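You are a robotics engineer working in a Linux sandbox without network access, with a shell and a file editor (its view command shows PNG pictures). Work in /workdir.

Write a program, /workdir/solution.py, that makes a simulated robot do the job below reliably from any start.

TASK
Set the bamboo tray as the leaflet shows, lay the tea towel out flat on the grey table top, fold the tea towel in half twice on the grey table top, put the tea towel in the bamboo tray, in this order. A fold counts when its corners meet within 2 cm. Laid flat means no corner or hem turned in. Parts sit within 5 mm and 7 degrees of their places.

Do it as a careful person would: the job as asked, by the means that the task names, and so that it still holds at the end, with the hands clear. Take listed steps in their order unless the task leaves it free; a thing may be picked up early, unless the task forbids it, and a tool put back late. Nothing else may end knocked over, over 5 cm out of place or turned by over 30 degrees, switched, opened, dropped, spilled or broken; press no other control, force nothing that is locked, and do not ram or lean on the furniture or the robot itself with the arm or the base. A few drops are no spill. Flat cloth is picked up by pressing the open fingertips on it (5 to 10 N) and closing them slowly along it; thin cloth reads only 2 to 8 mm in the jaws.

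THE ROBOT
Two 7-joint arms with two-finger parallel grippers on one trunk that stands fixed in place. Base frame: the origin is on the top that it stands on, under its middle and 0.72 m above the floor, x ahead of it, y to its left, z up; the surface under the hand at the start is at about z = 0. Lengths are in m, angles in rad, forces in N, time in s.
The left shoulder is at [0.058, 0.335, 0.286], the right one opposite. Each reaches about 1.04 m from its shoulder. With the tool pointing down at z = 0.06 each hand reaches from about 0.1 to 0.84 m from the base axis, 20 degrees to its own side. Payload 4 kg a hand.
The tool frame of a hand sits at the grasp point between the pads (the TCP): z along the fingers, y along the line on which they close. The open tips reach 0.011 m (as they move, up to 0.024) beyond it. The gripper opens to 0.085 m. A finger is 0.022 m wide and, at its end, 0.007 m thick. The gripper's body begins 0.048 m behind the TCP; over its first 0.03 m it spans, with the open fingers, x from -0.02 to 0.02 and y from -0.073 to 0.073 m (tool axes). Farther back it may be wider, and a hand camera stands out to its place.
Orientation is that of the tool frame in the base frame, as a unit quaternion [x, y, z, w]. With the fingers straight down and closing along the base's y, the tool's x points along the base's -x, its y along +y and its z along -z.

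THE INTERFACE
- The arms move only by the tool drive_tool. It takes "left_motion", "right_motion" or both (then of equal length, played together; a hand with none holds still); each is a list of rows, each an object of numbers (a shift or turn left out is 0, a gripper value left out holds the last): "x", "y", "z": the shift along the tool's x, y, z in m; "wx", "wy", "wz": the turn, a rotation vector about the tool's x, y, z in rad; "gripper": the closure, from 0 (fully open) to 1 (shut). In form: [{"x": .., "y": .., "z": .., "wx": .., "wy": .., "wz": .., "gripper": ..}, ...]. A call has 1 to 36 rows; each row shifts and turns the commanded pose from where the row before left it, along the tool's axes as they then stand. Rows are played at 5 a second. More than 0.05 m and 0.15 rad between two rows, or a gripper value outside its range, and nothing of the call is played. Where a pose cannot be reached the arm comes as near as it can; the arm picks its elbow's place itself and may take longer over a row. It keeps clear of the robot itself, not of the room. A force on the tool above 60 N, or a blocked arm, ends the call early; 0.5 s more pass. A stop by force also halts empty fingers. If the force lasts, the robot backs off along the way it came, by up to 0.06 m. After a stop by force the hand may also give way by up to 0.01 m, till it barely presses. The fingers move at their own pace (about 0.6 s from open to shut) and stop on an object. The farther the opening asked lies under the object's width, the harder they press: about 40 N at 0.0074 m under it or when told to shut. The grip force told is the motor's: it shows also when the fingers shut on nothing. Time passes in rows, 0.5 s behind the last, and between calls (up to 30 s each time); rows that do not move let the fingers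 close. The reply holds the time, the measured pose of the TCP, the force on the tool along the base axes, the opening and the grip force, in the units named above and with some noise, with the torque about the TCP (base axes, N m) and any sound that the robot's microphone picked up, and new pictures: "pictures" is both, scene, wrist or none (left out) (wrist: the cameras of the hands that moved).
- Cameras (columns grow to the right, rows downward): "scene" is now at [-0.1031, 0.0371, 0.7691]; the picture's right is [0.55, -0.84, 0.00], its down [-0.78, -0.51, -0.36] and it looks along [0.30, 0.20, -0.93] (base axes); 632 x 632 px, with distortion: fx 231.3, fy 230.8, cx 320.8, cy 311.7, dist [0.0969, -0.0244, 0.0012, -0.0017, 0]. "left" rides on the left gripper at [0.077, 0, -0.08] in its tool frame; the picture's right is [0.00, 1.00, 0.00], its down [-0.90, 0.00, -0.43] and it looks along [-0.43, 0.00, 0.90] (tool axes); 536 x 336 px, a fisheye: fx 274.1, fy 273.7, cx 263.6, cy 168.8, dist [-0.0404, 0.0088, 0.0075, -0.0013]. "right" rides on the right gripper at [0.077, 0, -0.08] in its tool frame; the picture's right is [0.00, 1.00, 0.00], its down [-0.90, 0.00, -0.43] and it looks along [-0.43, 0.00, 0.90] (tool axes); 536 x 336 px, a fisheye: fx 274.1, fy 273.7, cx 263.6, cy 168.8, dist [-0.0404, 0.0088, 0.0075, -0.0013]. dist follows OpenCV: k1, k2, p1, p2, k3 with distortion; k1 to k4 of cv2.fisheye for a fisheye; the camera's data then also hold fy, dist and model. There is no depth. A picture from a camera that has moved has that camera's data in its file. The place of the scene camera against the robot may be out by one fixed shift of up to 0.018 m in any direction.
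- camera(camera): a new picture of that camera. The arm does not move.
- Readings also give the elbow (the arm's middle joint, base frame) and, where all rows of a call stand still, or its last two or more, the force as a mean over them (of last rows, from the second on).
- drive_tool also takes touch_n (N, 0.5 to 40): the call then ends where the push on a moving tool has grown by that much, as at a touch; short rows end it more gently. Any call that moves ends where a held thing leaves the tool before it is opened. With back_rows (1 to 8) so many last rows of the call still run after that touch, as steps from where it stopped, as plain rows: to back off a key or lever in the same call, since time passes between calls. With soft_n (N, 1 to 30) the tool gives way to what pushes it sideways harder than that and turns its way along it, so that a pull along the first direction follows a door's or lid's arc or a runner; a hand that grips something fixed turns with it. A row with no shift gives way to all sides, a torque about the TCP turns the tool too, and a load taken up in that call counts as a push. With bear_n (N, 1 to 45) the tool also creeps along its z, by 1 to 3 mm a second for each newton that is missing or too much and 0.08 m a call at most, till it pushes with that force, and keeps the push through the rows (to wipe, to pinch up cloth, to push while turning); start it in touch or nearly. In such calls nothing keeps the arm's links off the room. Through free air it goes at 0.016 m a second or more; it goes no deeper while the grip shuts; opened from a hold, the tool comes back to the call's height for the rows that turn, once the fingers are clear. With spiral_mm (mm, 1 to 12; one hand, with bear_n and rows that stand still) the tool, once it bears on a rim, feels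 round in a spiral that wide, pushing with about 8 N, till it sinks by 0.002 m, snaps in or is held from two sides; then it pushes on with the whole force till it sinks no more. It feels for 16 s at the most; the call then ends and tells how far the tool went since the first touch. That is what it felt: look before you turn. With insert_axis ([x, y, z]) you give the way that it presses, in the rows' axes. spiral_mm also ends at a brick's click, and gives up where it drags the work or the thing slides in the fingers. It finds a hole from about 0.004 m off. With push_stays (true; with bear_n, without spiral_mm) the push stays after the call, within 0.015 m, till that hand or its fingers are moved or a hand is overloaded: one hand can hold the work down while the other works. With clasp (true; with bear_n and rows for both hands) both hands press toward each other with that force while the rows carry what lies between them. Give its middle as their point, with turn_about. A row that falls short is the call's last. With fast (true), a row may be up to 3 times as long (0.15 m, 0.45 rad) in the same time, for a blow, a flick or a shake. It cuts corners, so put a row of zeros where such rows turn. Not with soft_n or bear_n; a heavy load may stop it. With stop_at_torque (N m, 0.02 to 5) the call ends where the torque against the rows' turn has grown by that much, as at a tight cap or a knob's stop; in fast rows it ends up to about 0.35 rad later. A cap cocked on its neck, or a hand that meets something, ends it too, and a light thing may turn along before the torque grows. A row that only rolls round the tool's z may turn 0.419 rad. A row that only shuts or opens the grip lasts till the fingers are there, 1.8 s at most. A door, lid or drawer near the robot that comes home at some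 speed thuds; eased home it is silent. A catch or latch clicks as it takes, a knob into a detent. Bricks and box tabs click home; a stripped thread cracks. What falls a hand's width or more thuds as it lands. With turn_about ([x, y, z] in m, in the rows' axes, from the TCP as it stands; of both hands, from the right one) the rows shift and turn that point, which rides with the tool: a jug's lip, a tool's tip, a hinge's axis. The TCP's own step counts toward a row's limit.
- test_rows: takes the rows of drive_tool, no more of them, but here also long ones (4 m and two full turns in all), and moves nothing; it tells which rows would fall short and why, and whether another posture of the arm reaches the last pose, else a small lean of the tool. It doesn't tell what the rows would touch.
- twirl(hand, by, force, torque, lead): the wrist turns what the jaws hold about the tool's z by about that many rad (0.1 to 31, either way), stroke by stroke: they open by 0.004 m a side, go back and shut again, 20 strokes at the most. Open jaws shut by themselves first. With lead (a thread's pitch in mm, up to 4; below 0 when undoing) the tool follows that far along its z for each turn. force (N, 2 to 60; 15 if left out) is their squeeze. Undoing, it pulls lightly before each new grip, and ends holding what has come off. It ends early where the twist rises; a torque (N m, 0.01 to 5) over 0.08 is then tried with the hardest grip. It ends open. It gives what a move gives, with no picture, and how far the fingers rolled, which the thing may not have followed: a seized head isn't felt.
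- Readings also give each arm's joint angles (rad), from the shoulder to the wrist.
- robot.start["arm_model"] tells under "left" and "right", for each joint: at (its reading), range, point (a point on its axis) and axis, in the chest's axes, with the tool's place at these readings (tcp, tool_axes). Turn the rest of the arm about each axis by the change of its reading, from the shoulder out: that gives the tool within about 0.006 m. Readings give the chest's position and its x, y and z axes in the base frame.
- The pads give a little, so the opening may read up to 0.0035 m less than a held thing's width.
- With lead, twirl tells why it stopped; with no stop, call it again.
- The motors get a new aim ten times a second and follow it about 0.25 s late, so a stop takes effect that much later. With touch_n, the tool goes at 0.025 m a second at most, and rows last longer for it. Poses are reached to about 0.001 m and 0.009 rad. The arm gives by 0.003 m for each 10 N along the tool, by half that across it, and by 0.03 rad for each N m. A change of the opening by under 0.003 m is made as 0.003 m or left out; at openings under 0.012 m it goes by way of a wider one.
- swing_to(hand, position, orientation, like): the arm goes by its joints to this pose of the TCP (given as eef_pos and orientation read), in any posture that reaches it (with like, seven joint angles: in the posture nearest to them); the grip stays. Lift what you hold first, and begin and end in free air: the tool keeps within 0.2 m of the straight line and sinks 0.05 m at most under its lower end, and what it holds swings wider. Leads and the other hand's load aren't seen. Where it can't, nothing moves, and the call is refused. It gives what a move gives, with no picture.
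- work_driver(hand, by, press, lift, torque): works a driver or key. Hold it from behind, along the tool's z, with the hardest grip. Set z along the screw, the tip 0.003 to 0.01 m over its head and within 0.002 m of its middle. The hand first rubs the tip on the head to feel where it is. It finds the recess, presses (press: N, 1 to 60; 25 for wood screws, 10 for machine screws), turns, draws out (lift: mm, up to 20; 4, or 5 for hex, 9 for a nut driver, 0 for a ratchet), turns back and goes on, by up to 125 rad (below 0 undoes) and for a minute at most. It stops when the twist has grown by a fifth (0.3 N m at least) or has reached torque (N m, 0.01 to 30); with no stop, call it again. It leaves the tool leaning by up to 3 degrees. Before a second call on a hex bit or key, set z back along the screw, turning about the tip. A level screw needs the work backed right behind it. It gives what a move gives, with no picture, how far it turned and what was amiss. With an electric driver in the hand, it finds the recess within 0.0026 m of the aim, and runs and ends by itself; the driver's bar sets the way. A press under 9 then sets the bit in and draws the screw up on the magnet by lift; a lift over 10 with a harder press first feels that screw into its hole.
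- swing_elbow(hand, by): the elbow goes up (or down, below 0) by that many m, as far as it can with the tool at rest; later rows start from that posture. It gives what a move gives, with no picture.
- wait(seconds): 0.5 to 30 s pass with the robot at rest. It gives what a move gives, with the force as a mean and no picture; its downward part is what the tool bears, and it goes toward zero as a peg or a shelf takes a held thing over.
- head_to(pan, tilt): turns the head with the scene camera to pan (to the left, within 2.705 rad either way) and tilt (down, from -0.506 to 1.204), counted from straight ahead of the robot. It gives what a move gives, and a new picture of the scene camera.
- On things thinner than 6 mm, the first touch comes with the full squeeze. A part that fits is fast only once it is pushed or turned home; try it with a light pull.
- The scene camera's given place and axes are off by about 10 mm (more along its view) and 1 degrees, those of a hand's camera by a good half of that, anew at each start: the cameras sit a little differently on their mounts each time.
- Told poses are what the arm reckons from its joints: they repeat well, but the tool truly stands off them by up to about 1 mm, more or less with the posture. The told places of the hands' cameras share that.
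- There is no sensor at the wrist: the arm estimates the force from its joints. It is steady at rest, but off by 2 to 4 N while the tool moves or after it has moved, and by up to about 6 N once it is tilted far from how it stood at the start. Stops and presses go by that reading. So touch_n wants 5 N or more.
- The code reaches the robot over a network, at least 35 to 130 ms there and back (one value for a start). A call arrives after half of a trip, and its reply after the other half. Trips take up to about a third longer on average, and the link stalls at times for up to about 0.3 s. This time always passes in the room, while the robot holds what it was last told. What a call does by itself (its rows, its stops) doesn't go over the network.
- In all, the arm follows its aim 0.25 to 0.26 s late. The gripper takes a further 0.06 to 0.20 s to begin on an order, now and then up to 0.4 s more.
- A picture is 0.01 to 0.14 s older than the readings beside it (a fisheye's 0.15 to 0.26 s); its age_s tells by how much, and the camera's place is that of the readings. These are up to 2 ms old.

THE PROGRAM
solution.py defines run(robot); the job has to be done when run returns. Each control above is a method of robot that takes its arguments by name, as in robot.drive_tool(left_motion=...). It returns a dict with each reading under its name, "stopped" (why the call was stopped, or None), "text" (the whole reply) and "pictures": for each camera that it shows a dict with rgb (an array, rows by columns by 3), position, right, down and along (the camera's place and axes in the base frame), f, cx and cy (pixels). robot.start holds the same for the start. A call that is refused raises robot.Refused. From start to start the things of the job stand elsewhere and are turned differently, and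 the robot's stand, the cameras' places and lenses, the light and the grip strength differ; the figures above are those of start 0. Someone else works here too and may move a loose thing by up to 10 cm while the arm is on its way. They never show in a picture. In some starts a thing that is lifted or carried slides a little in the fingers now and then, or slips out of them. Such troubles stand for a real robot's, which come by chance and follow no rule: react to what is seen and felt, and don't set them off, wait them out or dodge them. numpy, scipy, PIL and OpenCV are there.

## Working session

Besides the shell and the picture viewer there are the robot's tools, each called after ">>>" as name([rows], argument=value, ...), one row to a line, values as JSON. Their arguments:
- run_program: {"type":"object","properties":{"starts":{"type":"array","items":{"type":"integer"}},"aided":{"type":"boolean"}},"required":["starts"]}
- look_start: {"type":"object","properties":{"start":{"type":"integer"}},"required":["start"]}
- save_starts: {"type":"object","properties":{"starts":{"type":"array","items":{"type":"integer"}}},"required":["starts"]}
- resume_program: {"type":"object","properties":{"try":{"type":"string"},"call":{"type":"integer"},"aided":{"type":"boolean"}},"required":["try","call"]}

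Start 0 reads:
time_s: 0.0
left_eef_pos: [0.422, 0.6224, 0.2741]
left_orientation: [0.001, 1.0, 0.0, -0.001]
left_wrist_force: [0.0, 0.0, 0.0]
left_ft_torque: [0.0, 0.0, 0.0]
left_width: 0.0852
left_grip_force: 0.1
left_joint angles: [-0.382, 0.415, 0.45, 1.471, -0.182, 1.297, -2.292]
left_elbow: [0.2181, 0.4, 0.6699]
right_eef_pos: [0.3721, 0.0585, 0.2617]
right_orientation: [0.0, 1.0, 0.001, 0.001]
right_wrist_force: [0.0, 0.0, 0.0]
right_ft_torque: [0.0, 0.0, 0.0]
right_width: 0.0852
right_grip_force: 0.1
right_joint angles: [0.901, 0.483, 0.014, 1.368, -0.007, 1.288, 2.255]
right_elbow: [0.1861, -0.1798, 0.658]
chest position: [-0.0001, -0.0, 0.2859]
chest axes: [[1.0, 0.0, 0.0], [0.0, 1.0, 0.0], [0.0, 0.0, 1.0]]
head pan, tilt: [0.578, 1.201]
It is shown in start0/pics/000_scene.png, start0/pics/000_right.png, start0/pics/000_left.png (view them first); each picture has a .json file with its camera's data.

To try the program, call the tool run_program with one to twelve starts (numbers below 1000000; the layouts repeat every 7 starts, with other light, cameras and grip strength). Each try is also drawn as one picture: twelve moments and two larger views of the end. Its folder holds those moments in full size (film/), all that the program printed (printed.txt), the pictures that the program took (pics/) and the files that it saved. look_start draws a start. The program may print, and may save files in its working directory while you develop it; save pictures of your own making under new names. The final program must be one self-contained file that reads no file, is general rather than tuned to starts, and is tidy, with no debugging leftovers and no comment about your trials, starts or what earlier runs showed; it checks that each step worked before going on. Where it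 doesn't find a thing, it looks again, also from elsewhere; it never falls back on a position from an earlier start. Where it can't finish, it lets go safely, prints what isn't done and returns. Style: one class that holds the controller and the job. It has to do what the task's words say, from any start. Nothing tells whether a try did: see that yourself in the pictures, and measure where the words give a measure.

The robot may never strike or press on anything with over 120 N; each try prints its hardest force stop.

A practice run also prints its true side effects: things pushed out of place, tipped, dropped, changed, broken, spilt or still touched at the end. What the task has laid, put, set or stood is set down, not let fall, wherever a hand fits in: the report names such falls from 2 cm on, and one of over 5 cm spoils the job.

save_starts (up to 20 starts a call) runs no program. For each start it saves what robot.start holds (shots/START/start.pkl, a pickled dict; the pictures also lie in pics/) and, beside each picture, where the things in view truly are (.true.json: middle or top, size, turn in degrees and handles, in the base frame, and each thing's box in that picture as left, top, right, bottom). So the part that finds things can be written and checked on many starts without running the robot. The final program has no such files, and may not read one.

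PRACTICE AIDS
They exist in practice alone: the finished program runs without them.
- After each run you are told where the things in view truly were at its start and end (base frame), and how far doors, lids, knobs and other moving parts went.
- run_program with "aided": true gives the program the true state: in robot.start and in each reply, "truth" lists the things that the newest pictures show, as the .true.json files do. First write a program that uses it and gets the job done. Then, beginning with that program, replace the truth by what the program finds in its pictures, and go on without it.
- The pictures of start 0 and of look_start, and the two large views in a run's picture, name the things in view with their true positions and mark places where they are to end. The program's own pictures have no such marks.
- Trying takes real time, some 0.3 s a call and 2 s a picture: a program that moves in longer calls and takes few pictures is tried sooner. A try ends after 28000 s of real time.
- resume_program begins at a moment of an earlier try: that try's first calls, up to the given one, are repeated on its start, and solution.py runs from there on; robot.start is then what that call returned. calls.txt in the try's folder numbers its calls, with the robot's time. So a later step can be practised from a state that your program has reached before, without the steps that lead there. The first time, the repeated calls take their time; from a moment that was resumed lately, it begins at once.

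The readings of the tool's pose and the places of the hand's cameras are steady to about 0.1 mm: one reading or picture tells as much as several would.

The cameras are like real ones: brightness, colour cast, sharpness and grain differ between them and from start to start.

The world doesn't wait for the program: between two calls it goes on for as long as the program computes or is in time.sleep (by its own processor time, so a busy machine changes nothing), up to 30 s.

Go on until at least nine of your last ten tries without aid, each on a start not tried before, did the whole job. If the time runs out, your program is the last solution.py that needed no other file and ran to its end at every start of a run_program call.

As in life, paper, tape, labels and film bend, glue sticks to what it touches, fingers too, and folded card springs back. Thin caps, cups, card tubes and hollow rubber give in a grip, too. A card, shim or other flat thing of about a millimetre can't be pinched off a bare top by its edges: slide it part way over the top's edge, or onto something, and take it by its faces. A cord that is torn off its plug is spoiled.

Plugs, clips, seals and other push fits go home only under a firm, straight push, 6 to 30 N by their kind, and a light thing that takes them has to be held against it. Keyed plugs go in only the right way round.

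```bash
cd /workdir; ls -laR . | head -50; cat start0/pics/*.json; nproc; free -g; python3 -c "import cv2, scipy, numpy; print(cv2.__version__, scipy.__version__, numpy.__version__)"; pip list 2>/dev/null
```

```text
.:
total 16
drwxr-xr-x  4 agent agent 4096 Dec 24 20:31 .
drwxr-xr-x 22 root  root  4096 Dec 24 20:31 ..
drwxr-xr-x  2 agent agent 4096 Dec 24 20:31 pics
drwxr-xr-x  3 agent agent 4096 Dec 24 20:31 start0

./pics:
total 8
drwxr-xr-x 2 agent agent 4096 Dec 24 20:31 .
drwxr-xr-x 4 agent agent 4096 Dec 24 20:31 ..

./start0:
total 12
drwxr-xr-x 3 agent agent 4096 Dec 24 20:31 .
drwxr-xr-x 4 agent agent 4096 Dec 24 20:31 ..
drwxr-xr-x 2 agent agent 4096 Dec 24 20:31 pics

./start0/pics:
total 1080
drwxr-xr-x 2 agent agent   4096 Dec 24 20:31 .
drwxr-xr-x 3 agent agent   4096 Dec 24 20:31 ..
-rw-r--r-- 1 agent agent    274 Jan  1  1970 000_left.json
-rw-r--r-- 1 agent agent 265136 Jan  1  1970 000_left.png
-rw-r--r-- 1 agent agent    273 Jan  1  1970 000_right.json
-rw-r--r-- 1 agent agent 258997 Jan  1  1970 000_right.png
-rw-r--r-- 1 agent agent    275 Jan  1  1970 000_scene.json
-rw-r--r-- 1 agent agent 555781 Jan  1  1970 000_scene.png
{"position": [0.3442, 0.6227, 0.3541], "right": [0.0021, 1.0, -0.0006], "down": [0.9034, -0.0017, 0.4289], "along": [0.4289, -0.0014, -0.9034], "f": 274.1, "cx": 263.6, "cy": 168.8, "fy": 273.7, "dist": [-0.0404, 0.0088, 0.0075, -0.0013], "model": "fisheye", "age_s": 0.213}{"position": [0.2948, 0.0591, 0.3411], "right": [0.0012, 1.0, 0.0001], "down": [0.9021, -0.0012, 0.4316], "along": [0.4316, -0.0004, -0.9021], "f": 274.1, "cx": 263.6, "cy": 168.8, "fy": 273.7, "dist": [-0.0404, 0.0088, 0.0075, -0.0013], "model": "fisheye", "age_s": 0.203}{"position": [-0.1031, 0.0371, 0.7691], "right": [0.5461, -0.8377, 0.0], "down": [-0.7808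, -0.509, -0.3624], "along": [0.3036, 0.1979, -0.932], "f": 231.3, "cx": 320.8, "cy": 311.7, "fy": 230.8, "dist": [0.0969, -0.0244, 0.0012, -0.0017, 0], "model": "radial", "age_s": 0.05}2
               total        used        free      shared  buff/cache   available
Mem:               3           0           3           0           0           3
Swap:              0           0           0
4.12.0 1.16.1 2.3.5
```

View /workdir/start0/pics/000_scene.png

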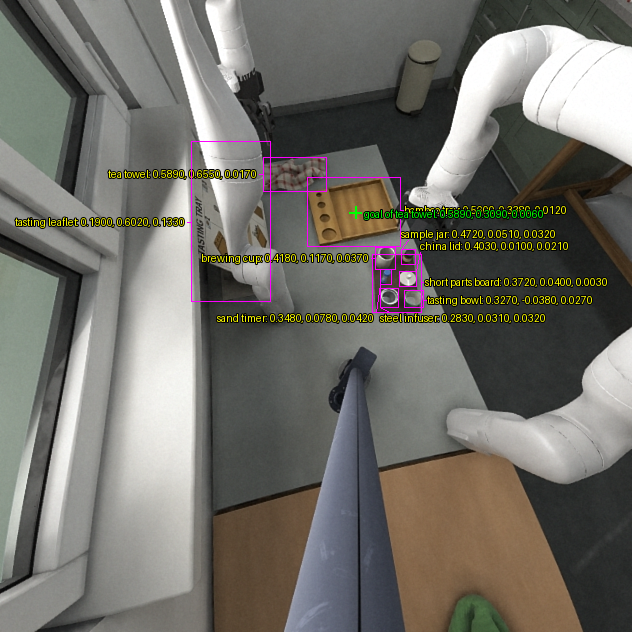

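View /workdir/start0/pics/000_right.png

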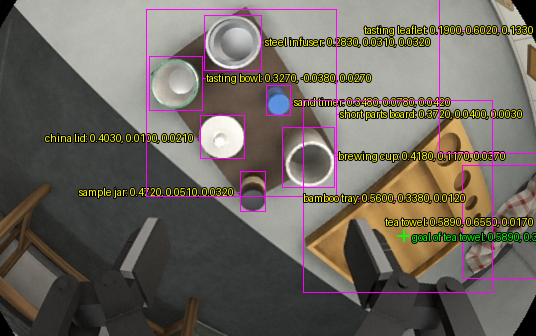

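View /workdir/start0/pics/000_left.png

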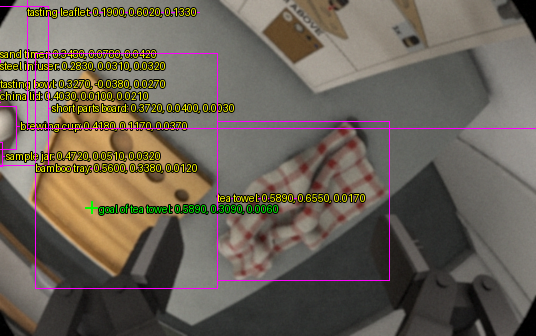

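>>> save_starts(starts=[0,1,2,3,4,5,6,7,8,9,10,11,12,13])

```text
shots/0: start.pkl, pics/000_scene.true.json, pics/000_right.true.json, pics/000_left.true.json
shots/1: start.pkl, pics/000_scene.true.json, pics/000_right.true.json, pics/000_left.true.json
shots/2: start.pkl, pics/000_scene.true.json, pics/000_right.true.json, pics/000_left.true.json
shots/3: start.pkl, pics/000_scene.true.json, pics/000_right.true.json, pics/000_left.true.json
shots/4: start.pkl, pics/000_scene.true.json, pics/000_right.true.json, pics/000_left.true.json
shots/5: start.pkl, pics/000_scene.true.json, pics/000_right.true.json, pics/000_left.true.json
shots/6: start.pkl, pics/000_scene.true.json, pics/000_right.true.json, pics/000_left.true.json
shots/7: start.pkl, pics/000_scene.true.json, pics/000_right.true.json, pics/000_left.true.json
shots/8: start.pkl, pics/000_scene.true.json, pics/000_right.true.json, pics/000_left.true.json
shots/9: start.pkl, pics/000_scene.true.json, pics/000_right.true.json, pics/000_left.true.json
shots/10: start.pkl, pics/000_scene.true.json, pics/000_right.true.json, pics/000_left.true.json
shots/11: start.pkl, pics/000_scene.true.json, pics/000_right.true.json, pics/000_left.true.json
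shots/12: start.pkl, pics/000_scene.true.json, pics/000_right.true.json, pics/000_left.true.json
shots/13: start.pkl, pics/000_scene.true.json, pics/000_right.true.json, pics/000_left.true.json
```

>>> look_start(start=1)

```text
time_s: 0.0
left_eef_pos: [0.4258, 0.4601, 0.3042]
left_orientation: [0.0, 1.0, 0.0, 0.0]
left_wrist_force: [0.0, 0.0, 0.0]
left_ft_torque: [0.0, 0.0, 0.0]
left_width: 0.0852
left_grip_force: 0.1
left_joint angles: [0.358, 0.258, 0.906, 1.66, -0.209, 1.326, -2.559]
left_elbow: [0.1679, 0.298, 0.6909]
right_eef_pos: [0.4505, 0.0889, 0.2558]
right_orientation: [0.0, 1.0, -0.001, -0.001]
right_wrist_force: [0.0, 0.0, 0.0]
right_ft_torque: [0.0, 0.0, 0.0]
right_width: 0.0852
right_grip_force: 0.0
right_joint angles: [0.817, 0.675, -0.002, 1.052, 0.002, 1.415, 2.323]
right_elbow: [0.244, -0.1422, 0.6139]
chest position: [-0.0, 0.0, 0.286]
chest axes: [[1.0, 0.0002, 0.0], [-0.0002, 1.0, 0.0], [0.0, 0.0, 1.0]]
head pan, tilt: [0.607, 1.201]
pictures: runs/002_start1/pics/000_scene.png, runs/002_start1/pics/000_right.png, runs/002_start1/pics/000_left.png
```

```bash
cd /workdir; ls -R shots/0 runs; cat shots/0/pics/000_scene.true.json; echo; python3 -c "
import pickle
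d=pickle.load(open('shots/0/start.pkl','rb'))
for k,v in d.items():
    if k=='pictures':
        for c,p in v.items(): print(c,{a:(b if a!='rgb' else b.shape) for a,b in p.items()})
    else: print(k,':',v)
"
```

```text
runs:
002_start1

runs/002_start1:
pics

runs/002_start1/pics:
000_left.json
000_left.png
000_right.json
000_right.png
000_scene.json
000_scene.png

shots/0:
pics
start.pkl

shots/0/pics:
000_left.json
000_left.png
000_left.true.json
000_right.json
000_right.png
000_right.true.json
000_scene.json
000_scene.png
000_scene.true.json
{"time_s": 0.0, "things": [{"name": "brewing cup", "centre": [0.418, 0.117, 0.037], "size": [0.056, 0.056, 0.062], "yaw": 32.0, "tilt": 0, "foot_top_z": [0.006, 0.068], "box": [375, 247, 395, 269]}, {"name": "steel infuser", "centre": [0.283, 0.031, 0.032], "size": [0.058, 0.057, 0.052], "yaw": 32.0, "tilt": 0, "foot_top_z": [0.006, 0.058], "box": [380, 288, 398, 307]}, {"name": "china lid", "centre": [0.403, 0.01, 0.021], "size": [0.058, 0.058, 0.029], "yaw": 32.0, "tilt": 0, "foot_top_z": [0.006, 0.035], "box": [399, 271, 416, 286]}, {"name": "tasting bowl", "centre": [0.327, -0.038, 0.027], "size": [0.058, 0.057, 0.042], "yaw": 32.0, "tilt": 0, "foot_top_z": [0.006, 0.048], "box": [404, 290, 423, 307]}, {"name": "sample jar", "centre": [0.472, 0.051, 0.032], "size": [0.032, 0.032, 0.052], "yaw": 32.0, "tilt": 0, "foot_top_z": [0.006, 0.058], "box": [401, 249, 415, 264]}, {"name": "sand timer", "centre": [0.348, 0.078, 0.042], "size": [0.022, 0.022, 0.072], "yaw": 32.0, "tilt": 0, "foot_top_z": [0.006, 0.078], "box": [380, 269, 391, 284]}, {"name": "tea towel", "centre": [0.589, 0.655, 0.017], "corners": [[0.747, 0.611, 0.001], [0.558, 0.821, 0.001], [0.441, 0.725, 0.016], [0.66, 0.538, 0.006]], "top_z": 0.054, "own_corners":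 [[0.648, 0.542, 0.001], [0.747, 0.611, 0.001], [0.558, 0.821, 0.001], [0.446, 0.727, 0.001]], "lies_open": 0.43, "box": [263, 157, 326, 191]}, {"name": "grey table top", "top": [0.235, 0.288, 0.0], "size": [1.22, 0.79], "yaw": -135.0}, {"name": "bamboo tray", "top": [0.589, 0.309, 0.006], "size": [0.24, 0.218], "yaw": 45.0}, {"name": "short parts board", "centre": [0.372, 0.04, 0.003], "size": [0.23, 0.15, 0.006], "yaw": 32.0, "tilt": 0, "foot_top_z": [0.0, 0.006], "box": [372, 254, 421, 312]}, {"name": "tasting leaflet", "centre": [0.19, 0.602, 0.133], "size": [0.42, 0.193, 0.265], "yaw": 45.0, "tilt": 0, "foot_top_z": [0.0, 0.265], "box": [191, 141, 270, 301]}, {"name": "bamboo tray", "centre": [0.56, 0.338, 0.012], "size": [0.26, 0.32, 0.024], "yaw": 45.0, "tilt": 0, "foot_top_z": [0.0, 0.024], "box": [307, 177, 400, 246]}]}
stopped : None
text : time_s: 0.0
left_eef_pos: [0.422, 0.6224, 0.2741]
left_orientation: [0.001, 1.0, 0.0, -0.001]
left_wrist_force: [0.0, 0.0, 0.0]
left_ft_torque: [0.0, 0.0, 0.0]
left_width: 0.0852
left_grip_force: 0.1
left_joint angles: [-0.382, 0.415, 0.45, 1.471, -0.182, 1.297, -2.292]
left_elbow: [0.2181, 0.4, 0.6699]
right_eef_pos: [0.3721, 0.0585, 0.2617]
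right_orientation: [0.0, 1.0, 0.001, 0.001]
right_wrist_force: [0.0, 0.0, 0.0]
right_ft_torque: [0.0, 0.0, 0.0]
right_width: 0.0852
right_grip_force: 0.1
right_joint angles: [0.901, 0.483, 0.014, 1.368, -0.007, 1.288, 2.255]
right_elbow: [0.1861, -0.1798, 0.658]
chest position: [-0.0001, -0.0, 0.2859]
chest axes: [[1.0, 0.0, 0.0], [0.0, 1.0, 0.0], [0.0, 0.0, 1.0]]
head pan, tilt: [0.578, 1.201]
time_s : 0.0
left_eef_pos : [0.422, 0.6224, 0.2741]
left_orientation : [0.001, 1.0, 0.0, -0.001]
left_wrist_force : [0.0, 0.0, 0.0]
left_ft_torque : [0.0, 0.0, 0.0]
left_width : 0.0852
left_grip_force : 0.1
left_joint angles : [-0.382, 0.415, 0.45, 1.471, -0.182, 1.297, -2.292]
left_elbow : [0.2181, 0.4, 0.6699]
right_eef_pos : [0.3721, 0.0585, 0.2617]
right_orientation : [0.0, 1.0, 0.001, 0.001]
right_wrist_force : [0.0, 0.0, 0.0]
right_ft_torque : [0.0, 0.0, 0.0]
right_width : 0.0852
right_grip_force : 0.1
right_joint angles : [0.901, 0.483, 0.014, 1.368, -0.007, 1.288, 2.255]
right_elbow : [0.1861, -0.1798, 0.658]
chest position : [-0.0001, -0.0, 0.2859]
chest axes : [[1.0, 0.0, 0.0], [0.0, 1.0, 0.0], [0.0, 0.0, 1.0]]
head pan, tilt : [0.578, 1.201]
scene {'position': array([-0.1031,  0.0371,  0.7691]), 'right': array([ 0.5461, -0.8377,  0.    ]), 'down': array([-0.7808, -0.509 , -0.3624]), 'along': array([ 0.3036,  0.1979, -0.932 ]), 'f': 231.3, 'cx': 320.8, 'cy': 311.7, 'fy': 230.8, 'dist': array([ 0.0969, -0.0244,  0.0012, -0.0017,  0.    ]), 'model': 'radial', 'age_s': 0.05, 'rgb': (632, 632, 3)}
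right {'position': array([0.2948, 0.0591, 0.3411]), 'right': array([1.2e-03, 1.0e+00, 1.0e-04]), 'down': array([ 0.9021, -0.0012,  0.4316]), 'along': array([ 4.316e-01, -4.000e-04, -9.021e-01]), 'f': 274.1, 'cx': 263.6, 'cy': 168.8, 'fy': 273.7, 'dist': array([-0.0404,  0.0088,  0.0075, -0.0013]), 'model': 'fisheye', 'age_s': 0.203, 'rgb': (336, 536, 3)}
left {'position': array([0.3442, 0.6227, 0.3541]), 'right': array([ 2.1e-03,  1.0e+00, -6.0e-04]), 'down': array([ 0.9034, -0.0017,  0.4289]), 'along': array([ 0.4289, -0.0014, -0.9034]), 'f': 274.1, 'cx': 263.6, 'cy': 168.8, 'fy': 273.7, 'dist': array([-0.0404,  0.0088,  0.0075, -0.0013]), 'model': 'fisheye', 'age_s': 0.213, 'rgb': (336, 536, 3)}
arm_model : {'left': {'at': [-0.3831, 0.41539, 0.44942, 1.47061, -0.18186, 1.29748, -2.29197], 'range': [[-3.05433, 3.05433], [-2.19911, 2.19911], [-3.05433, 3.05433], [0.03491, 2.53073], [-3.05433, 3.05433], [-2.04204, 2.04204], [-3.05433, 3.05433]], 'point': [[0.06, 0.33, -0.1283], [0.058, 0.335, 0.0], [0.1343, 0.3726, 0.1925], [0.2176, 0.4, 0.3839], [0.3547, 0.5462, 0.3265], [0.4223, 0.6226, 0.2979], [0.4222, 0.6226, 0.1304]], 'axis': [[0.0, 0.0, -1.0], [-0.3738, 0.9275, 0.0], [0.3743, 0.1508, 0.915], [-0.7054, 0.6868, 0.1753], [0.6364, 0.7226, -0.2701], [-0.7502, 0.6612, 0.0013], [-0.0011, 0.0007, -1.0]], 'slides': [False, False, False, False, False, False, False], 'tcp': [0.4221, 0.6227, -0.0116], 'tool_axes': [[-1.0, 0.0012, 0.0011], [0.0012, 1.0, 0.0007], [-0.0011, 0.0007, -1.0]]}, 'right': {'at': [0.89989, 0.48293, 0.01361, 1.36886, -0.00628, 1.2877, 2.25531], 'range': [[-3.05433, 3.05433], [-2.19911, 2.19911], [-3.05433, 3.05433], [0.03491, 2.53073], [-3.05433, 3.05433], [-2.04204, 2.04204], [-3.05433, 3.05433]], 'point': [[0.06, -0.33, -0.1283], [0.0642, -0.3333, 0.0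], [0.1299, -0.2608, 0.1864], [0.1857, -0.1803, 0.3726], [0.3075, -0.0211, 0.3148], [0.3717, 0.0578, 0.2855], [0.3718, 0.0582, 0.118]], 'axis': [[0.0, 0.0, 1.0], [-0.7832, 0.6217, 0.0], [-0.2887, -0.3637, -0.8857], [-0.7757, 0.6311, -0.0063], [-0.6078, -0.7442, 0.2772], [-0.7746, 0.6325, -0.0003], [-0.0017, -0.0016, 1.0]], 'slides': [False, False, False, False, False, False, False], 'tcp': [0.3721, 0.0584, -0.024], 'tool_axes': [[-1.0, 0.0002, -0.0017], [0.0002, 1.0, 0.0016], [0.0017, 0.0016, -1.0]]}}
```

```bash
cd /workdir; mkdir -p v; python3 -c "
import cv2,numpy as np
for cam in ['scene']:
    ims=[cv2.imread(f'shots/{i}/pics/000_{cam}.png') for i in range(8)]
    print([i.shape for i in ims])
    ims=[cv2.resize(i,(632,632)) for i in ims]
    cv2.imwrite('v/a.png',np.vstack([np.hstack(ims[:2]),np.hstack(ims[2:4])]))
    cv2.imwrite('v/b.png',np.vstack([np.hstack(ims[4:6]),np.hstack(ims[6:8])]))
ims=[np.hstack([cv2.resize(cv2.imread(f'shots/{i}/pics/000_{cam}.png'),(536,336)) for cam in ['right','left']]) for i in range(8)]
cv2.imwrite('v/c.png',np.vstack(ims[:4]));cv2.imwrite('v/d.png',np.vstack(ims[4:]))
"
```

```text
[(632, 632, 3), (632, 632, 3), (632, 632, 3), (632, 632, 3), (632, 632, 3), (632, 632, 3), (632, 632, 3), (632, 632, 3)]
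```

View /workdir/v/a.png

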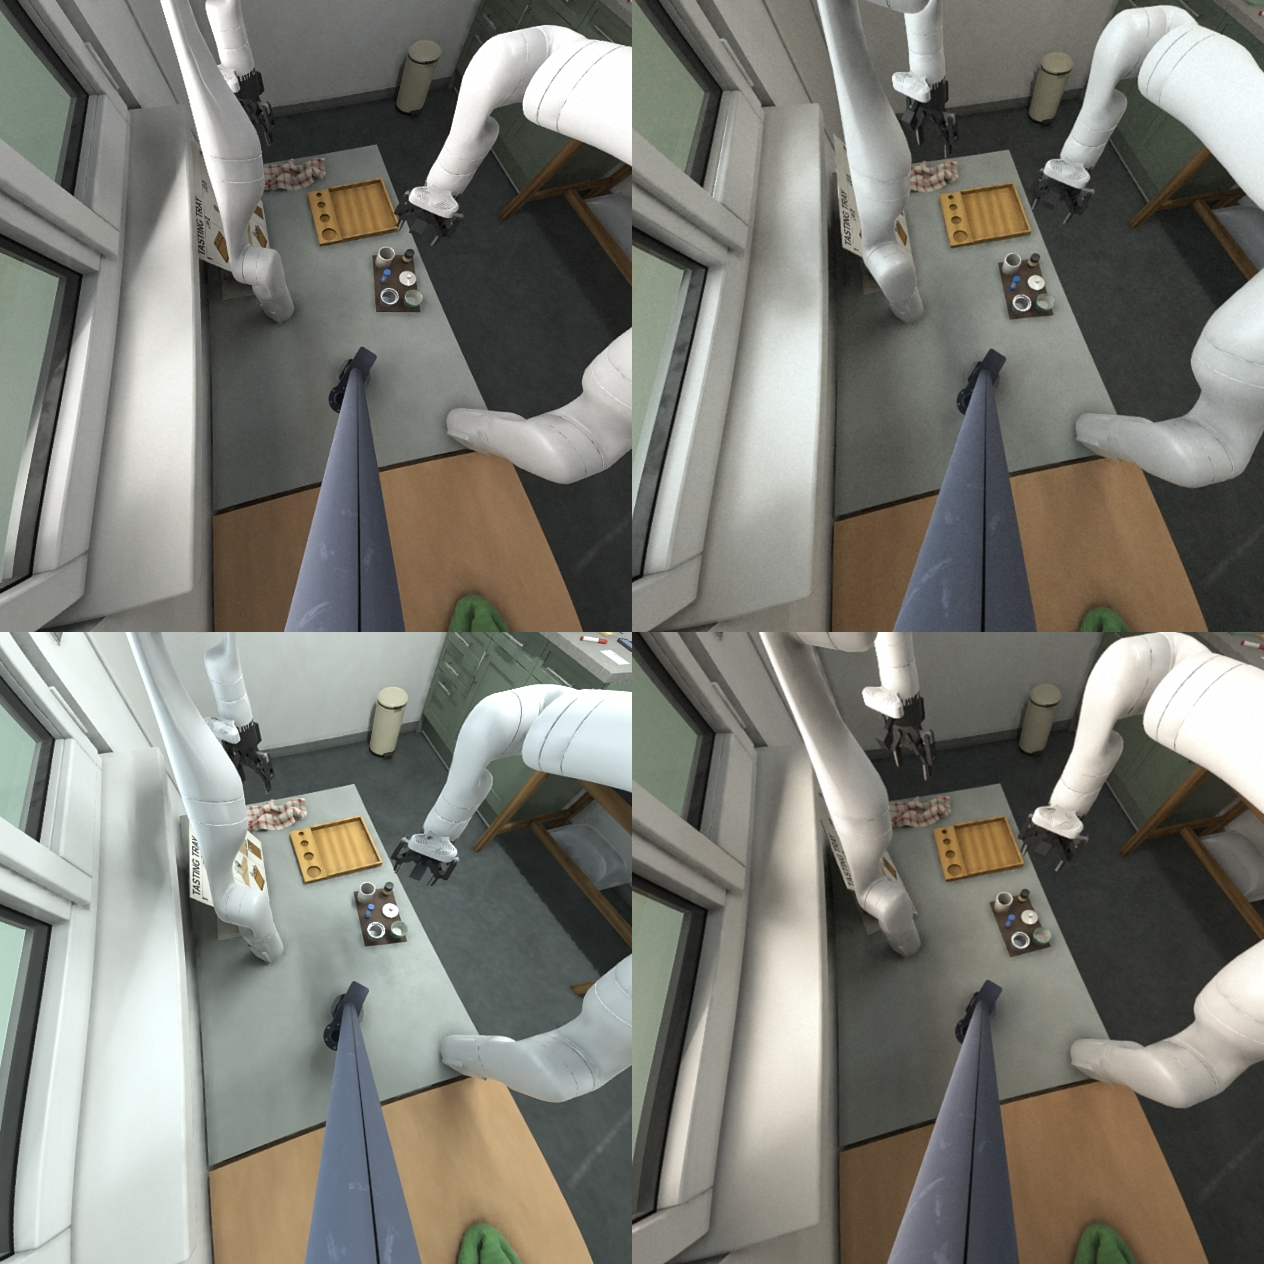

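View /workdir/v/b.png

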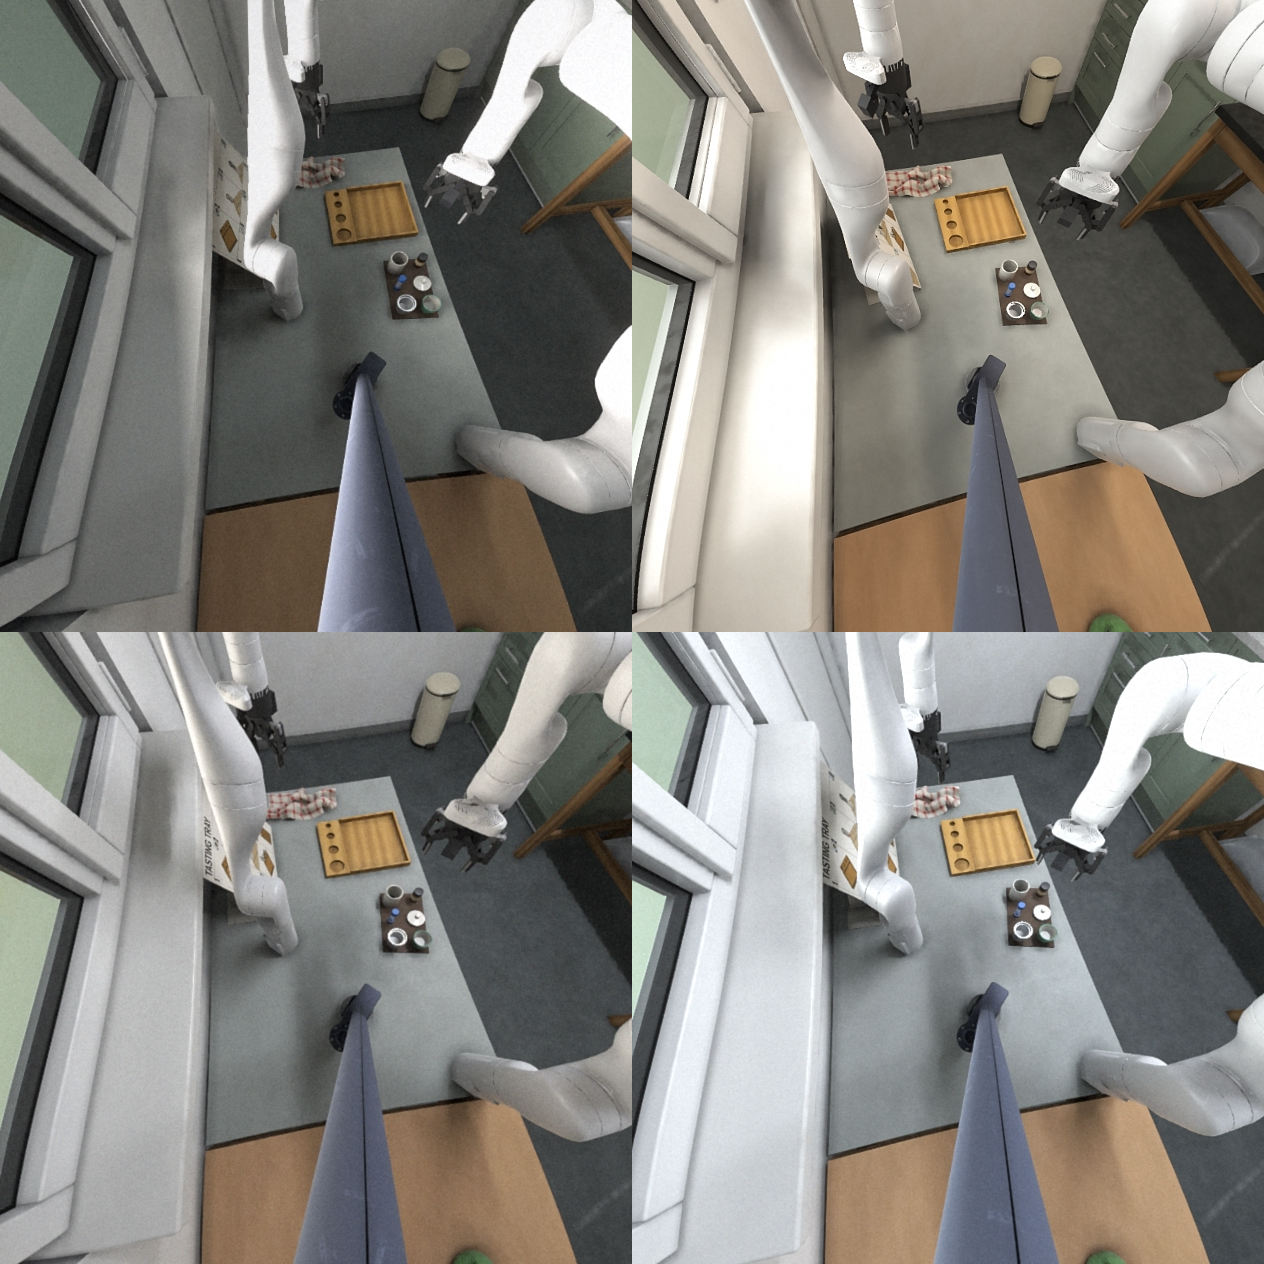

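View /workdir/v/c.png

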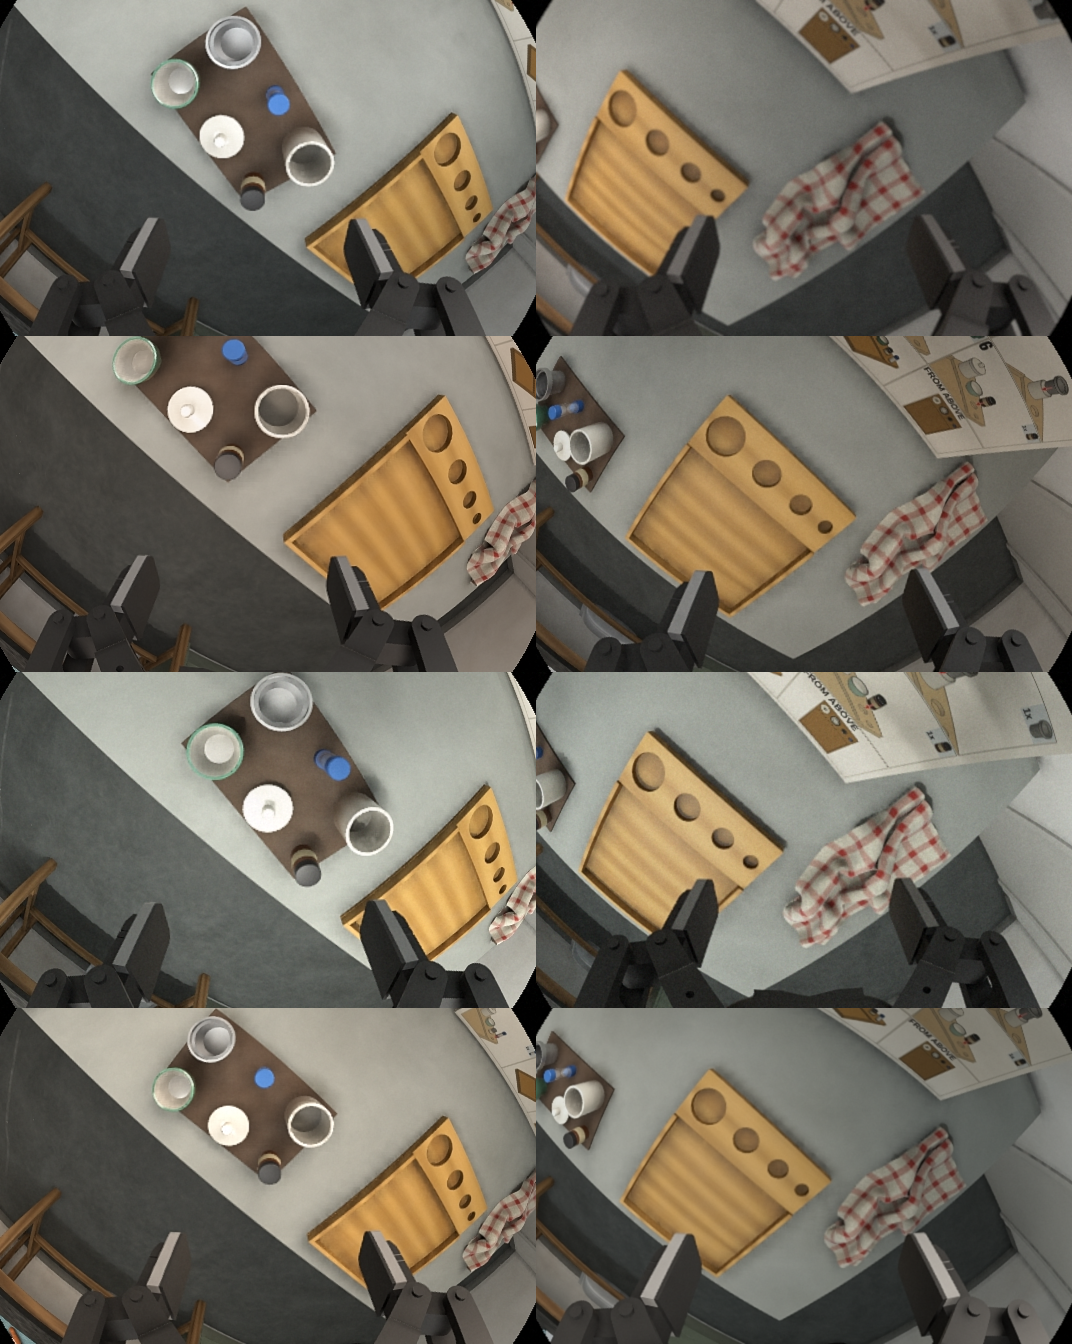

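View /workdir/v/d.png

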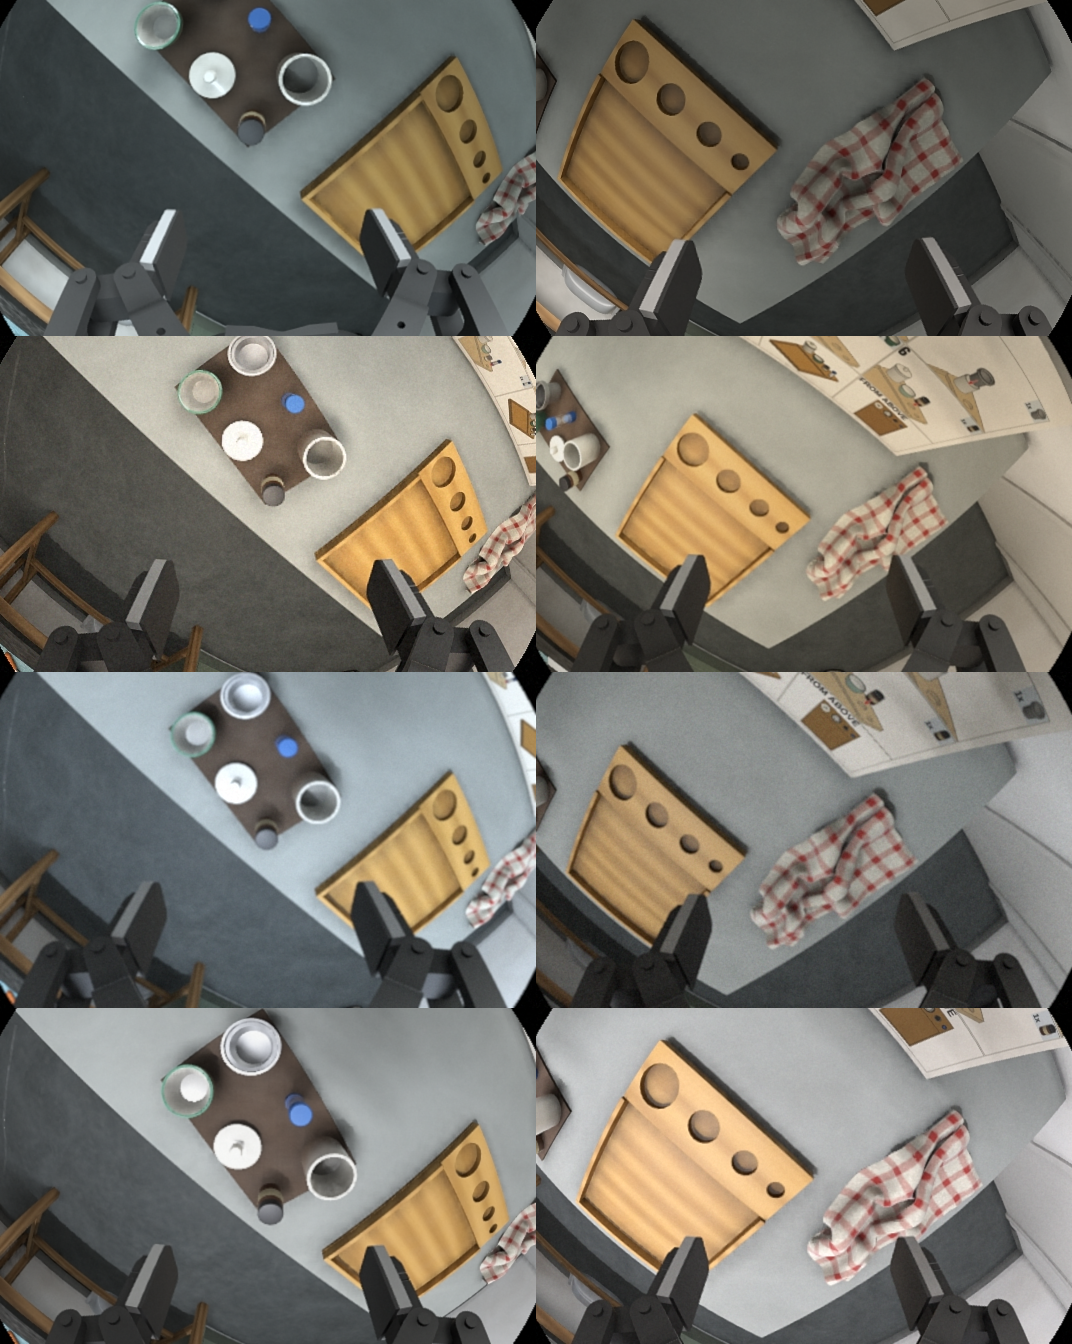

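```bash
cd /workdir; python3 -c "
import json,pickle
for i in range(14):
    d=pickle.load(open(f'shots/{i}/start.pkl','rb'))
    print('---',i,d['left_eef_pos'],d['right_eef_pos'],d['head pan, tilt'],d['pictures']['scene']['position'],d['pictures']['scene']['f'],d['pictures']['left']['f'])
    for t in json.load(open(f'shots/{i}/pics/000_scene.true.json'))['things']:
        if i<8 or t['name'] in ('tea towel','grey table top'): print('  ',t['name'],t.get('centre',t.get('top')),t.get('size'),t.get('yaw'),t.get('own_corners',''),t.get('lies_open',''),t.get('top_z',''))
"
```

```text
--- 0 [0.422, 0.6224, 0.2741] [0.3721, 0.0585, 0.2617] [0.578, 1.201] [-0.1031  0.0371  0.7691] 231.3 274.1
   brewing cup [0.418, 0.117, 0.037] [0.056, 0.056, 0.062] 32.0   
   steel infuser [0.283, 0.031, 0.032] [0.058, 0.057, 0.052] 32.0   
   china lid [0.403, 0.01, 0.021] [0.058, 0.058, 0.029] 32.0   
   tasting bowl [0.327, -0.038, 0.027] [0.058, 0.057, 0.042] 32.0   
   sample jar [0.472, 0.051, 0.032] [0.032, 0.032, 0.052] 32.0   
   sand timer [0.348, 0.078, 0.042] [0.022, 0.022, 0.072] 32.0   
   tea towel [0.589, 0.655, 0.017] None None [[0.648, 0.542, 0.001], [0.747, 0.611, 0.001], [0.558, 0.821, 0.001], [0.446, 0.727, 0.001]] 0.43 0.054
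   grey table top [0.235, 0.288, 0.0] [1.22, 0.79] -135.0   
   bamboo tray [0.589, 0.309, 0.006] [0.24, 0.218] 45.0   
   short parts board [0.372, 0.04, 0.003] [0.23, 0.15, 0.006] 32.0   
   tasting leaflet [0.19, 0.602, 0.133] [0.42, 0.193, 0.265] 45.0   
   bamboo tray [0.56, 0.338, 0.012] [0.26, 0.32, 0.024] 45.0   
--- 1 [0.4258, 0.4601, 0.3042] [0.4505, 0.0889, 0.2558] [0.607, 1.201] [-0.1043  0.0387  0.7691] 233.7 274.1
   brewing cup [0.396, 0.122, 0.037] [0.056, 0.056, 0.062] 40.0   
   steel infuser [0.274, 0.019, 0.032] [0.058, 0.057, 0.052] 40.0   
   china lid [0.396, 0.014, 0.021] [0.058, 0.058, 0.029] 40.0   
   tasting bowl [0.327, -0.044, 0.027] [0.058, 0.057, 0.042] 40.0   
   sample jar [0.459, 0.064, 0.032] [0.032, 0.032, 0.052] 40.0   
   sand timer [0.332, 0.074, 0.042] [0.022, 0.022, 0.072] 40.0   
   tea towel [0.588, 0.655, 0.017] None None [[0.648, 0.542, 0.001], [0.746, 0.611, 0.001], [0.558, 0.821, 0.001], [0.446, 0.727, 0.001]] 0.43 0.054
   grey table top [0.235, 0.289, 0.0] [1.22, 0.79] -135.0   
   bamboo tray [0.589, 0.309, 0.006] [0.24, 0.218] 45.0   
   short parts board [0.361, 0.04, 0.003] [0.23, 0.15, 0.006] 40.0   
   tasting leaflet [0.227, 0.585, 0.133] [0.42, 0.193, 0.265] 46.0   
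   bamboo tray [0.56, 0.338, 0.012] [0.26, 0.32, 0.024] 45.0   
--- 2 [0.4371, 0.5663, 0.2648] [0.3757, 0.0142, 0.2448] [0.504, 1.201] [-0.1005  0.0327  0.7692] 227.1 274.1
   brewing cup [0.408, 0.128, 0.037] [0.056, 0.056, 0.062] 36.0   
   steel infuser [0.279, 0.033, 0.032] [0.058, 0.057, 0.052] 36.0   
   china lid [0.4, 0.02, 0.021] [0.058, 0.058, 0.029] 36.0   
   tasting bowl [0.328, -0.033, 0.027] [0.058, 0.057, 0.042] 36.0   
   sample jar [0.467, 0.065, 0.032] [0.032, 0.032, 0.052] 36.0   
   sand timer [0.341, 0.084, 0.042] [0.022, 0.022, 0.072] 36.0   
   tea towel [0.589, 0.655, 0.017] None None [[0.648, 0.542, 0.001], [0.747, 0.611, 0.001], [0.558, 0.821, 0.001], [0.446, 0.727, 0.001]] 0.43 0.054
   grey table top [0.235, 0.288, 0.0] [1.22, 0.79] -135.0   
   bamboo tray [0.589, 0.309, 0.006] [0.24, 0.218] 45.0   
   short parts board [0.367, 0.048, 0.003] [0.23, 0.15, 0.006] 36.0   
   tasting leaflet [0.219, 0.565, 0.133] [0.42, 0.193, 0.265] 40.0   
   bamboo tray [0.56, 0.338, 0.012] [0.26, 0.32, 0.024] 45.0   
--- 3 [0.4153, 0.4901, 0.3403] [0.3705, 0.0658, 0.2971] [0.574, 1.201] [-0.103   0.0369  0.7691] 230.9 274.1
   brewing cup [0.368, 0.116, 0.037] [0.056, 0.056, 0.062] 48.0   
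   steel infuser [0.261, -0.003, 0.032] [0.058, 0.057, 0.052] 48.0   
   china lid [0.382, 0.009, 0.021] [0.058, 0.058, 0.029] 48.0   
   tasting bowl [0.322, -0.058, 0.027] [0.058, 0.057, 0.042] 48.0   
   sample jar [0.438, 0.066, 0.032] [0.032, 0.032, 0.052] 48.0   
   sand timer [0.311, 0.06, 0.042] [0.022, 0.022, 0.072] 48.0   
   tea towel [0.588, 0.655, 0.017] None None [[0.648, 0.542, 0.001], [0.746, 0.611, 0.001], [0.558, 0.821, 0.001], [0.446, 0.727, 0.001]] 0.43 0.054
   grey table top [0.235, 0.289, 0.0] [1.22, 0.79] -135.0   
   bamboo tray [0.589, 0.309, 0.006] [0.24, 0.218] 45.0   
   short parts board [0.344, 0.03, 0.003] [0.23, 0.15, 0.006] 48.0   
   tasting leaflet [0.204, 0.595, 0.133] [0.42, 0.193, 0.265] 58.0   
   bamboo tray [0.56, 0.338, 0.012] [0.26, 0.32, 0.024] 45.0   
--- 4 [0.4921, 0.5691, 0.2659] [0.4522, 0.0849, 0.264] [0.675, 1.201] [-0.1069  0.0424  0.7691] 236.3 274.1
   brewing cup [0.408, 0.124, 0.037] [0.056, 0.056, 0.062] 40.0   
   steel infuser [0.286, 0.02, 0.032] [0.058, 0.057, 0.052] 40.0   
   china lid [0.408, 0.016, 0.021] [0.058, 0.058, 0.029] 40.0   
   tasting bowl [0.339, -0.042, 0.027] [0.058, 0.057, 0.042] 40.0   
   sample jar [0.471, 0.065, 0.032] [0.032, 0.032, 0.052] 40.0   
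   sand timer [0.344, 0.076, 0.042] [0.022, 0.022, 0.072] 40.0   
   tea towel [0.588, 0.655, 0.017] None None [[0.648, 0.542, 0.001], [0.746, 0.611, 0.001], [0.558, 0.821, 0.001], [0.446, 0.727, 0.001]] 0.43 0.054
   grey table top [0.235, 0.289, 0.0] [1.22, 0.79] -135.0   
   bamboo tray [0.589, 0.309, 0.006] [0.24, 0.218] 45.0   
   short parts board [0.373, 0.041, 0.003] [0.23, 0.15, 0.006] 40.0   
   bamboo tray [0.56, 0.338, 0.012] [0.26, 0.32, 0.024] 45.0   
   tasting leaflet [0.189, 0.62, 0.133] [0.42, 0.193, 0.265] 41.0   
--- 5 [0.3942, 0.5239, 0.3354] [0.3737, 0.0423, 0.319] [0.572, 1.201] [-0.1029  0.0368  0.7691] 230.5 274.1
   brewing cup [0.388, 0.118, 0.037] [0.056, 0.056, 0.062] 35.0   
   steel infuser [0.258, 0.025, 0.032] [0.058, 0.057, 0.052] 35.0   
   china lid [0.379, 0.01, 0.021] [0.058, 0.058, 0.029] 35.0   
   tasting bowl [0.306, -0.042, 0.027] [0.058, 0.057, 0.042] 35.0   
   sample jar [0.446, 0.054, 0.032] [0.032, 0.032, 0.052] 35.0   
   sand timer [0.32, 0.075, 0.042] [0.022, 0.022, 0.072] 35.0   
   tea towel [0.588, 0.655, 0.017] None None [[0.648, 0.542, 0.001], [0.746, 0.611, 0.001], [0.558, 0.821, 0.001], [0.446, 0.727, 0.001]] 0.43 0.054
   grey table top [0.235, 0.289, 0.0] [1.22, 0.79] -135.0   
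   bamboo tray [0.589, 0.309, 0.006] [0.24, 0.218] 45.0   
   tasting leaflet [0.223, 0.575, 0.133] [0.42, 0.193, 0.265] 53.0   
   short parts board [0.346, 0.039, 0.003] [0.23, 0.15, 0.006] 35.0   
   bamboo tray [0.56, 0.338, 0.012] [0.26, 0.32, 0.024] 45.0   
--- 6 [0.4229, 0.6223, 0.2852] [0.3742, 0.0399, 0.3069] [0.623, 1.196] [-0.1045  0.0398  0.7694] 234.3 274.1
   brewing cup [0.402, 0.113, 0.037] [0.056, 0.056, 0.062] 34.0   
   steel infuser [0.27, 0.023, 0.032] [0.058, 0.057, 0.052] 34.0   
   china lid [0.391, 0.006, 0.021] [0.058, 0.058, 0.029] 34.0   
   tasting bowl [0.316, -0.045, 0.027] [0.058, 0.057, 0.042] 34.0   
   sample jar [0.458, 0.048, 0.032] [0.032, 0.032, 0.052] 34.0   
   sand timer [0.333, 0.072, 0.042] [0.022, 0.022, 0.072] 34.0   
   tea towel [0.588, 0.655, 0.017] None None [[0.648, 0.542, 0.001], [0.746, 0.611, 0.001], [0.558, 0.821, 0.001], [0.446, 0.727, 0.001]] 0.43 0.054
   grey table top [0.235, 0.289, 0.0] [1.22, 0.79] -135.0   
   bamboo tray [0.589, 0.309, 0.006] [0.24, 0.218] 45.0   
   tasting leaflet [0.206, 0.612, 0.133] [0.42, 0.193, 0.265] 45.0   
   short parts board [0.359, 0.035, 0.003] [0.23, 0.15, 0.006] 34.0   
   bamboo tray [0.56, 0.338, 0.012] [0.26, 0.32, 0.024] 45.0   
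--- 7 [0.4682, 0.5236, 0.2449] [0.3732, 0.0487, 0.2521] [0.609, 1.201] [-0.1043  0.0388  0.7692] 234.0 274.1
   brewing cup [0.418, 0.117, 0.037] [0.056, 0.056, 0.062] 32.0   
   steel infuser [0.283, 0.031, 0.032] [0.058, 0.057, 0.052] 32.0   
   china lid [0.403, 0.01, 0.021] [0.058, 0.058, 0.029] 32.0   
   tasting bowl [0.327, -0.038, 0.027] [0.058, 0.057, 0.042] 32.0   
   sample jar [0.472, 0.051, 0.032] [0.032, 0.032, 0.052] 32.0   
   sand timer [0.348, 0.079, 0.042] [0.022, 0.022, 0.072] 32.0   
   tea towel [0.588, 0.655, 0.017] None None [[0.648, 0.542, 0.001], [0.746, 0.611, 0.001], [0.558, 0.821, 0.001], [0.446, 0.727, 0.001]] 0.43 0.054
   grey table top [0.235, 0.289, 0.0] [1.22, 0.79] -135.0   
   bamboo tray [0.589, 0.309, 0.006] [0.24, 0.218] 45.0   
   short parts board [0.372, 0.041, 0.003] [0.23, 0.15, 0.006] 32.0   
   bamboo tray [0.56, 0.338, 0.012] [0.26, 0.32, 0.024] 45.0   
   tasting leaflet [0.189, 0.602, 0.133] [0.42, 0.193, 0.265] 45.0   
--- 8 [0.4217, 0.4638, 0.2641] [0.3754, 0.0239, 0.2509] [0.571, 1.201] [-0.1029  0.0367  0.7691] 230.2 274.1
   tea towel [0.589, 0.655, 0.017] None None [[0.648, 0.542, 0.001], [0.747, 0.611, 0.001], [0.558, 0.821, 0.001], [0.446, 0.727, 0.001]] 0.43 0.054
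   grey table top [0.235, 0.288, 0.0] [1.22, 0.79] -135.0   
--- 9 [0.4647, 0.5916, 0.244] [0.3725, 0.0519, 0.245] [0.576, 1.201] [-0.1031  0.037   0.7691] 231.0 274.1
   tea towel [0.589, 0.655, 0.017] None None [[0.648, 0.542, 0.001], [0.747, 0.611, 0.001], [0.558, 0.821, 0.001], [0.446, 0.727, 0.001]] 0.43 0.054
   grey table top [0.235, 0.288, 0.0] [1.22, 0.79] -135.0   
--- 10 [0.4009, 0.4493, 0.2932] [0.3702, 0.0692, 0.3329] [0.52, 1.201] [-0.1011  0.0338  0.7692] 227.3 274.1
   tea towel [0.589, 0.655, 0.017] None None [[0.648, 0.542, 0.001], [0.747, 0.611, 0.001], [0.558, 0.821, 0.001], [0.446, 0.727, 0.001]] 0.43 0.054
   grey table top [0.235, 0.288, 0.0] [1.22, 0.79] -135.0   
--- 11 [0.4662, 0.5906, 0.2861] [0.3743, 0.0409, 0.2571] [0.548, 1.201] [-0.102   0.0353  0.7691] 229.0 274.1
   tea towel [0.588, 0.655, 0.017] None None [[0.648, 0.542, 0.001], [0.746, 0.611, 0.001], [0.558, 0.821, 0.001], [0.446, 0.727, 0.001]] 0.43 0.054
   grey table top [0.235, 0.289, 0.0] [1.22, 0.79] -135.0   
--- 12 [0.4195, 0.6245, 0.2706] [0.3711, 0.0618, 0.2567] [0.538, 1.201] [-0.1017  0.0347  0.7691] 227.4 274.1
   tea towel [0.588, 0.655, 0.017] None None [[0.648, 0.542, 0.001], [0.746, 0.611, 0.001], [0.558, 0.821, 0.001], [0.446, 0.727, 0.001]] 0.43 0.054
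   grey table top [0.235, 0.289, 0.0] [1.22, 0.79] -135.0   
--- 13 [0.4144, 0.5987, 0.3438] [0.3744, 0.0351, 0.242] [0.614, 1.201] [-0.1045  0.0391  0.7691] 234.1 274.1
   tea towel [0.588, 0.655, 0.017] None None [[0.648, 0.542, 0.001], [0.746, 0.611, 0.001], [0.558, 0.821, 0.001], [0.446, 0.727, 0.001]] 0.43 0.054
   grey table top [0.235, 0.289, 0.0] [1.22, 0.79] -135.0   
```

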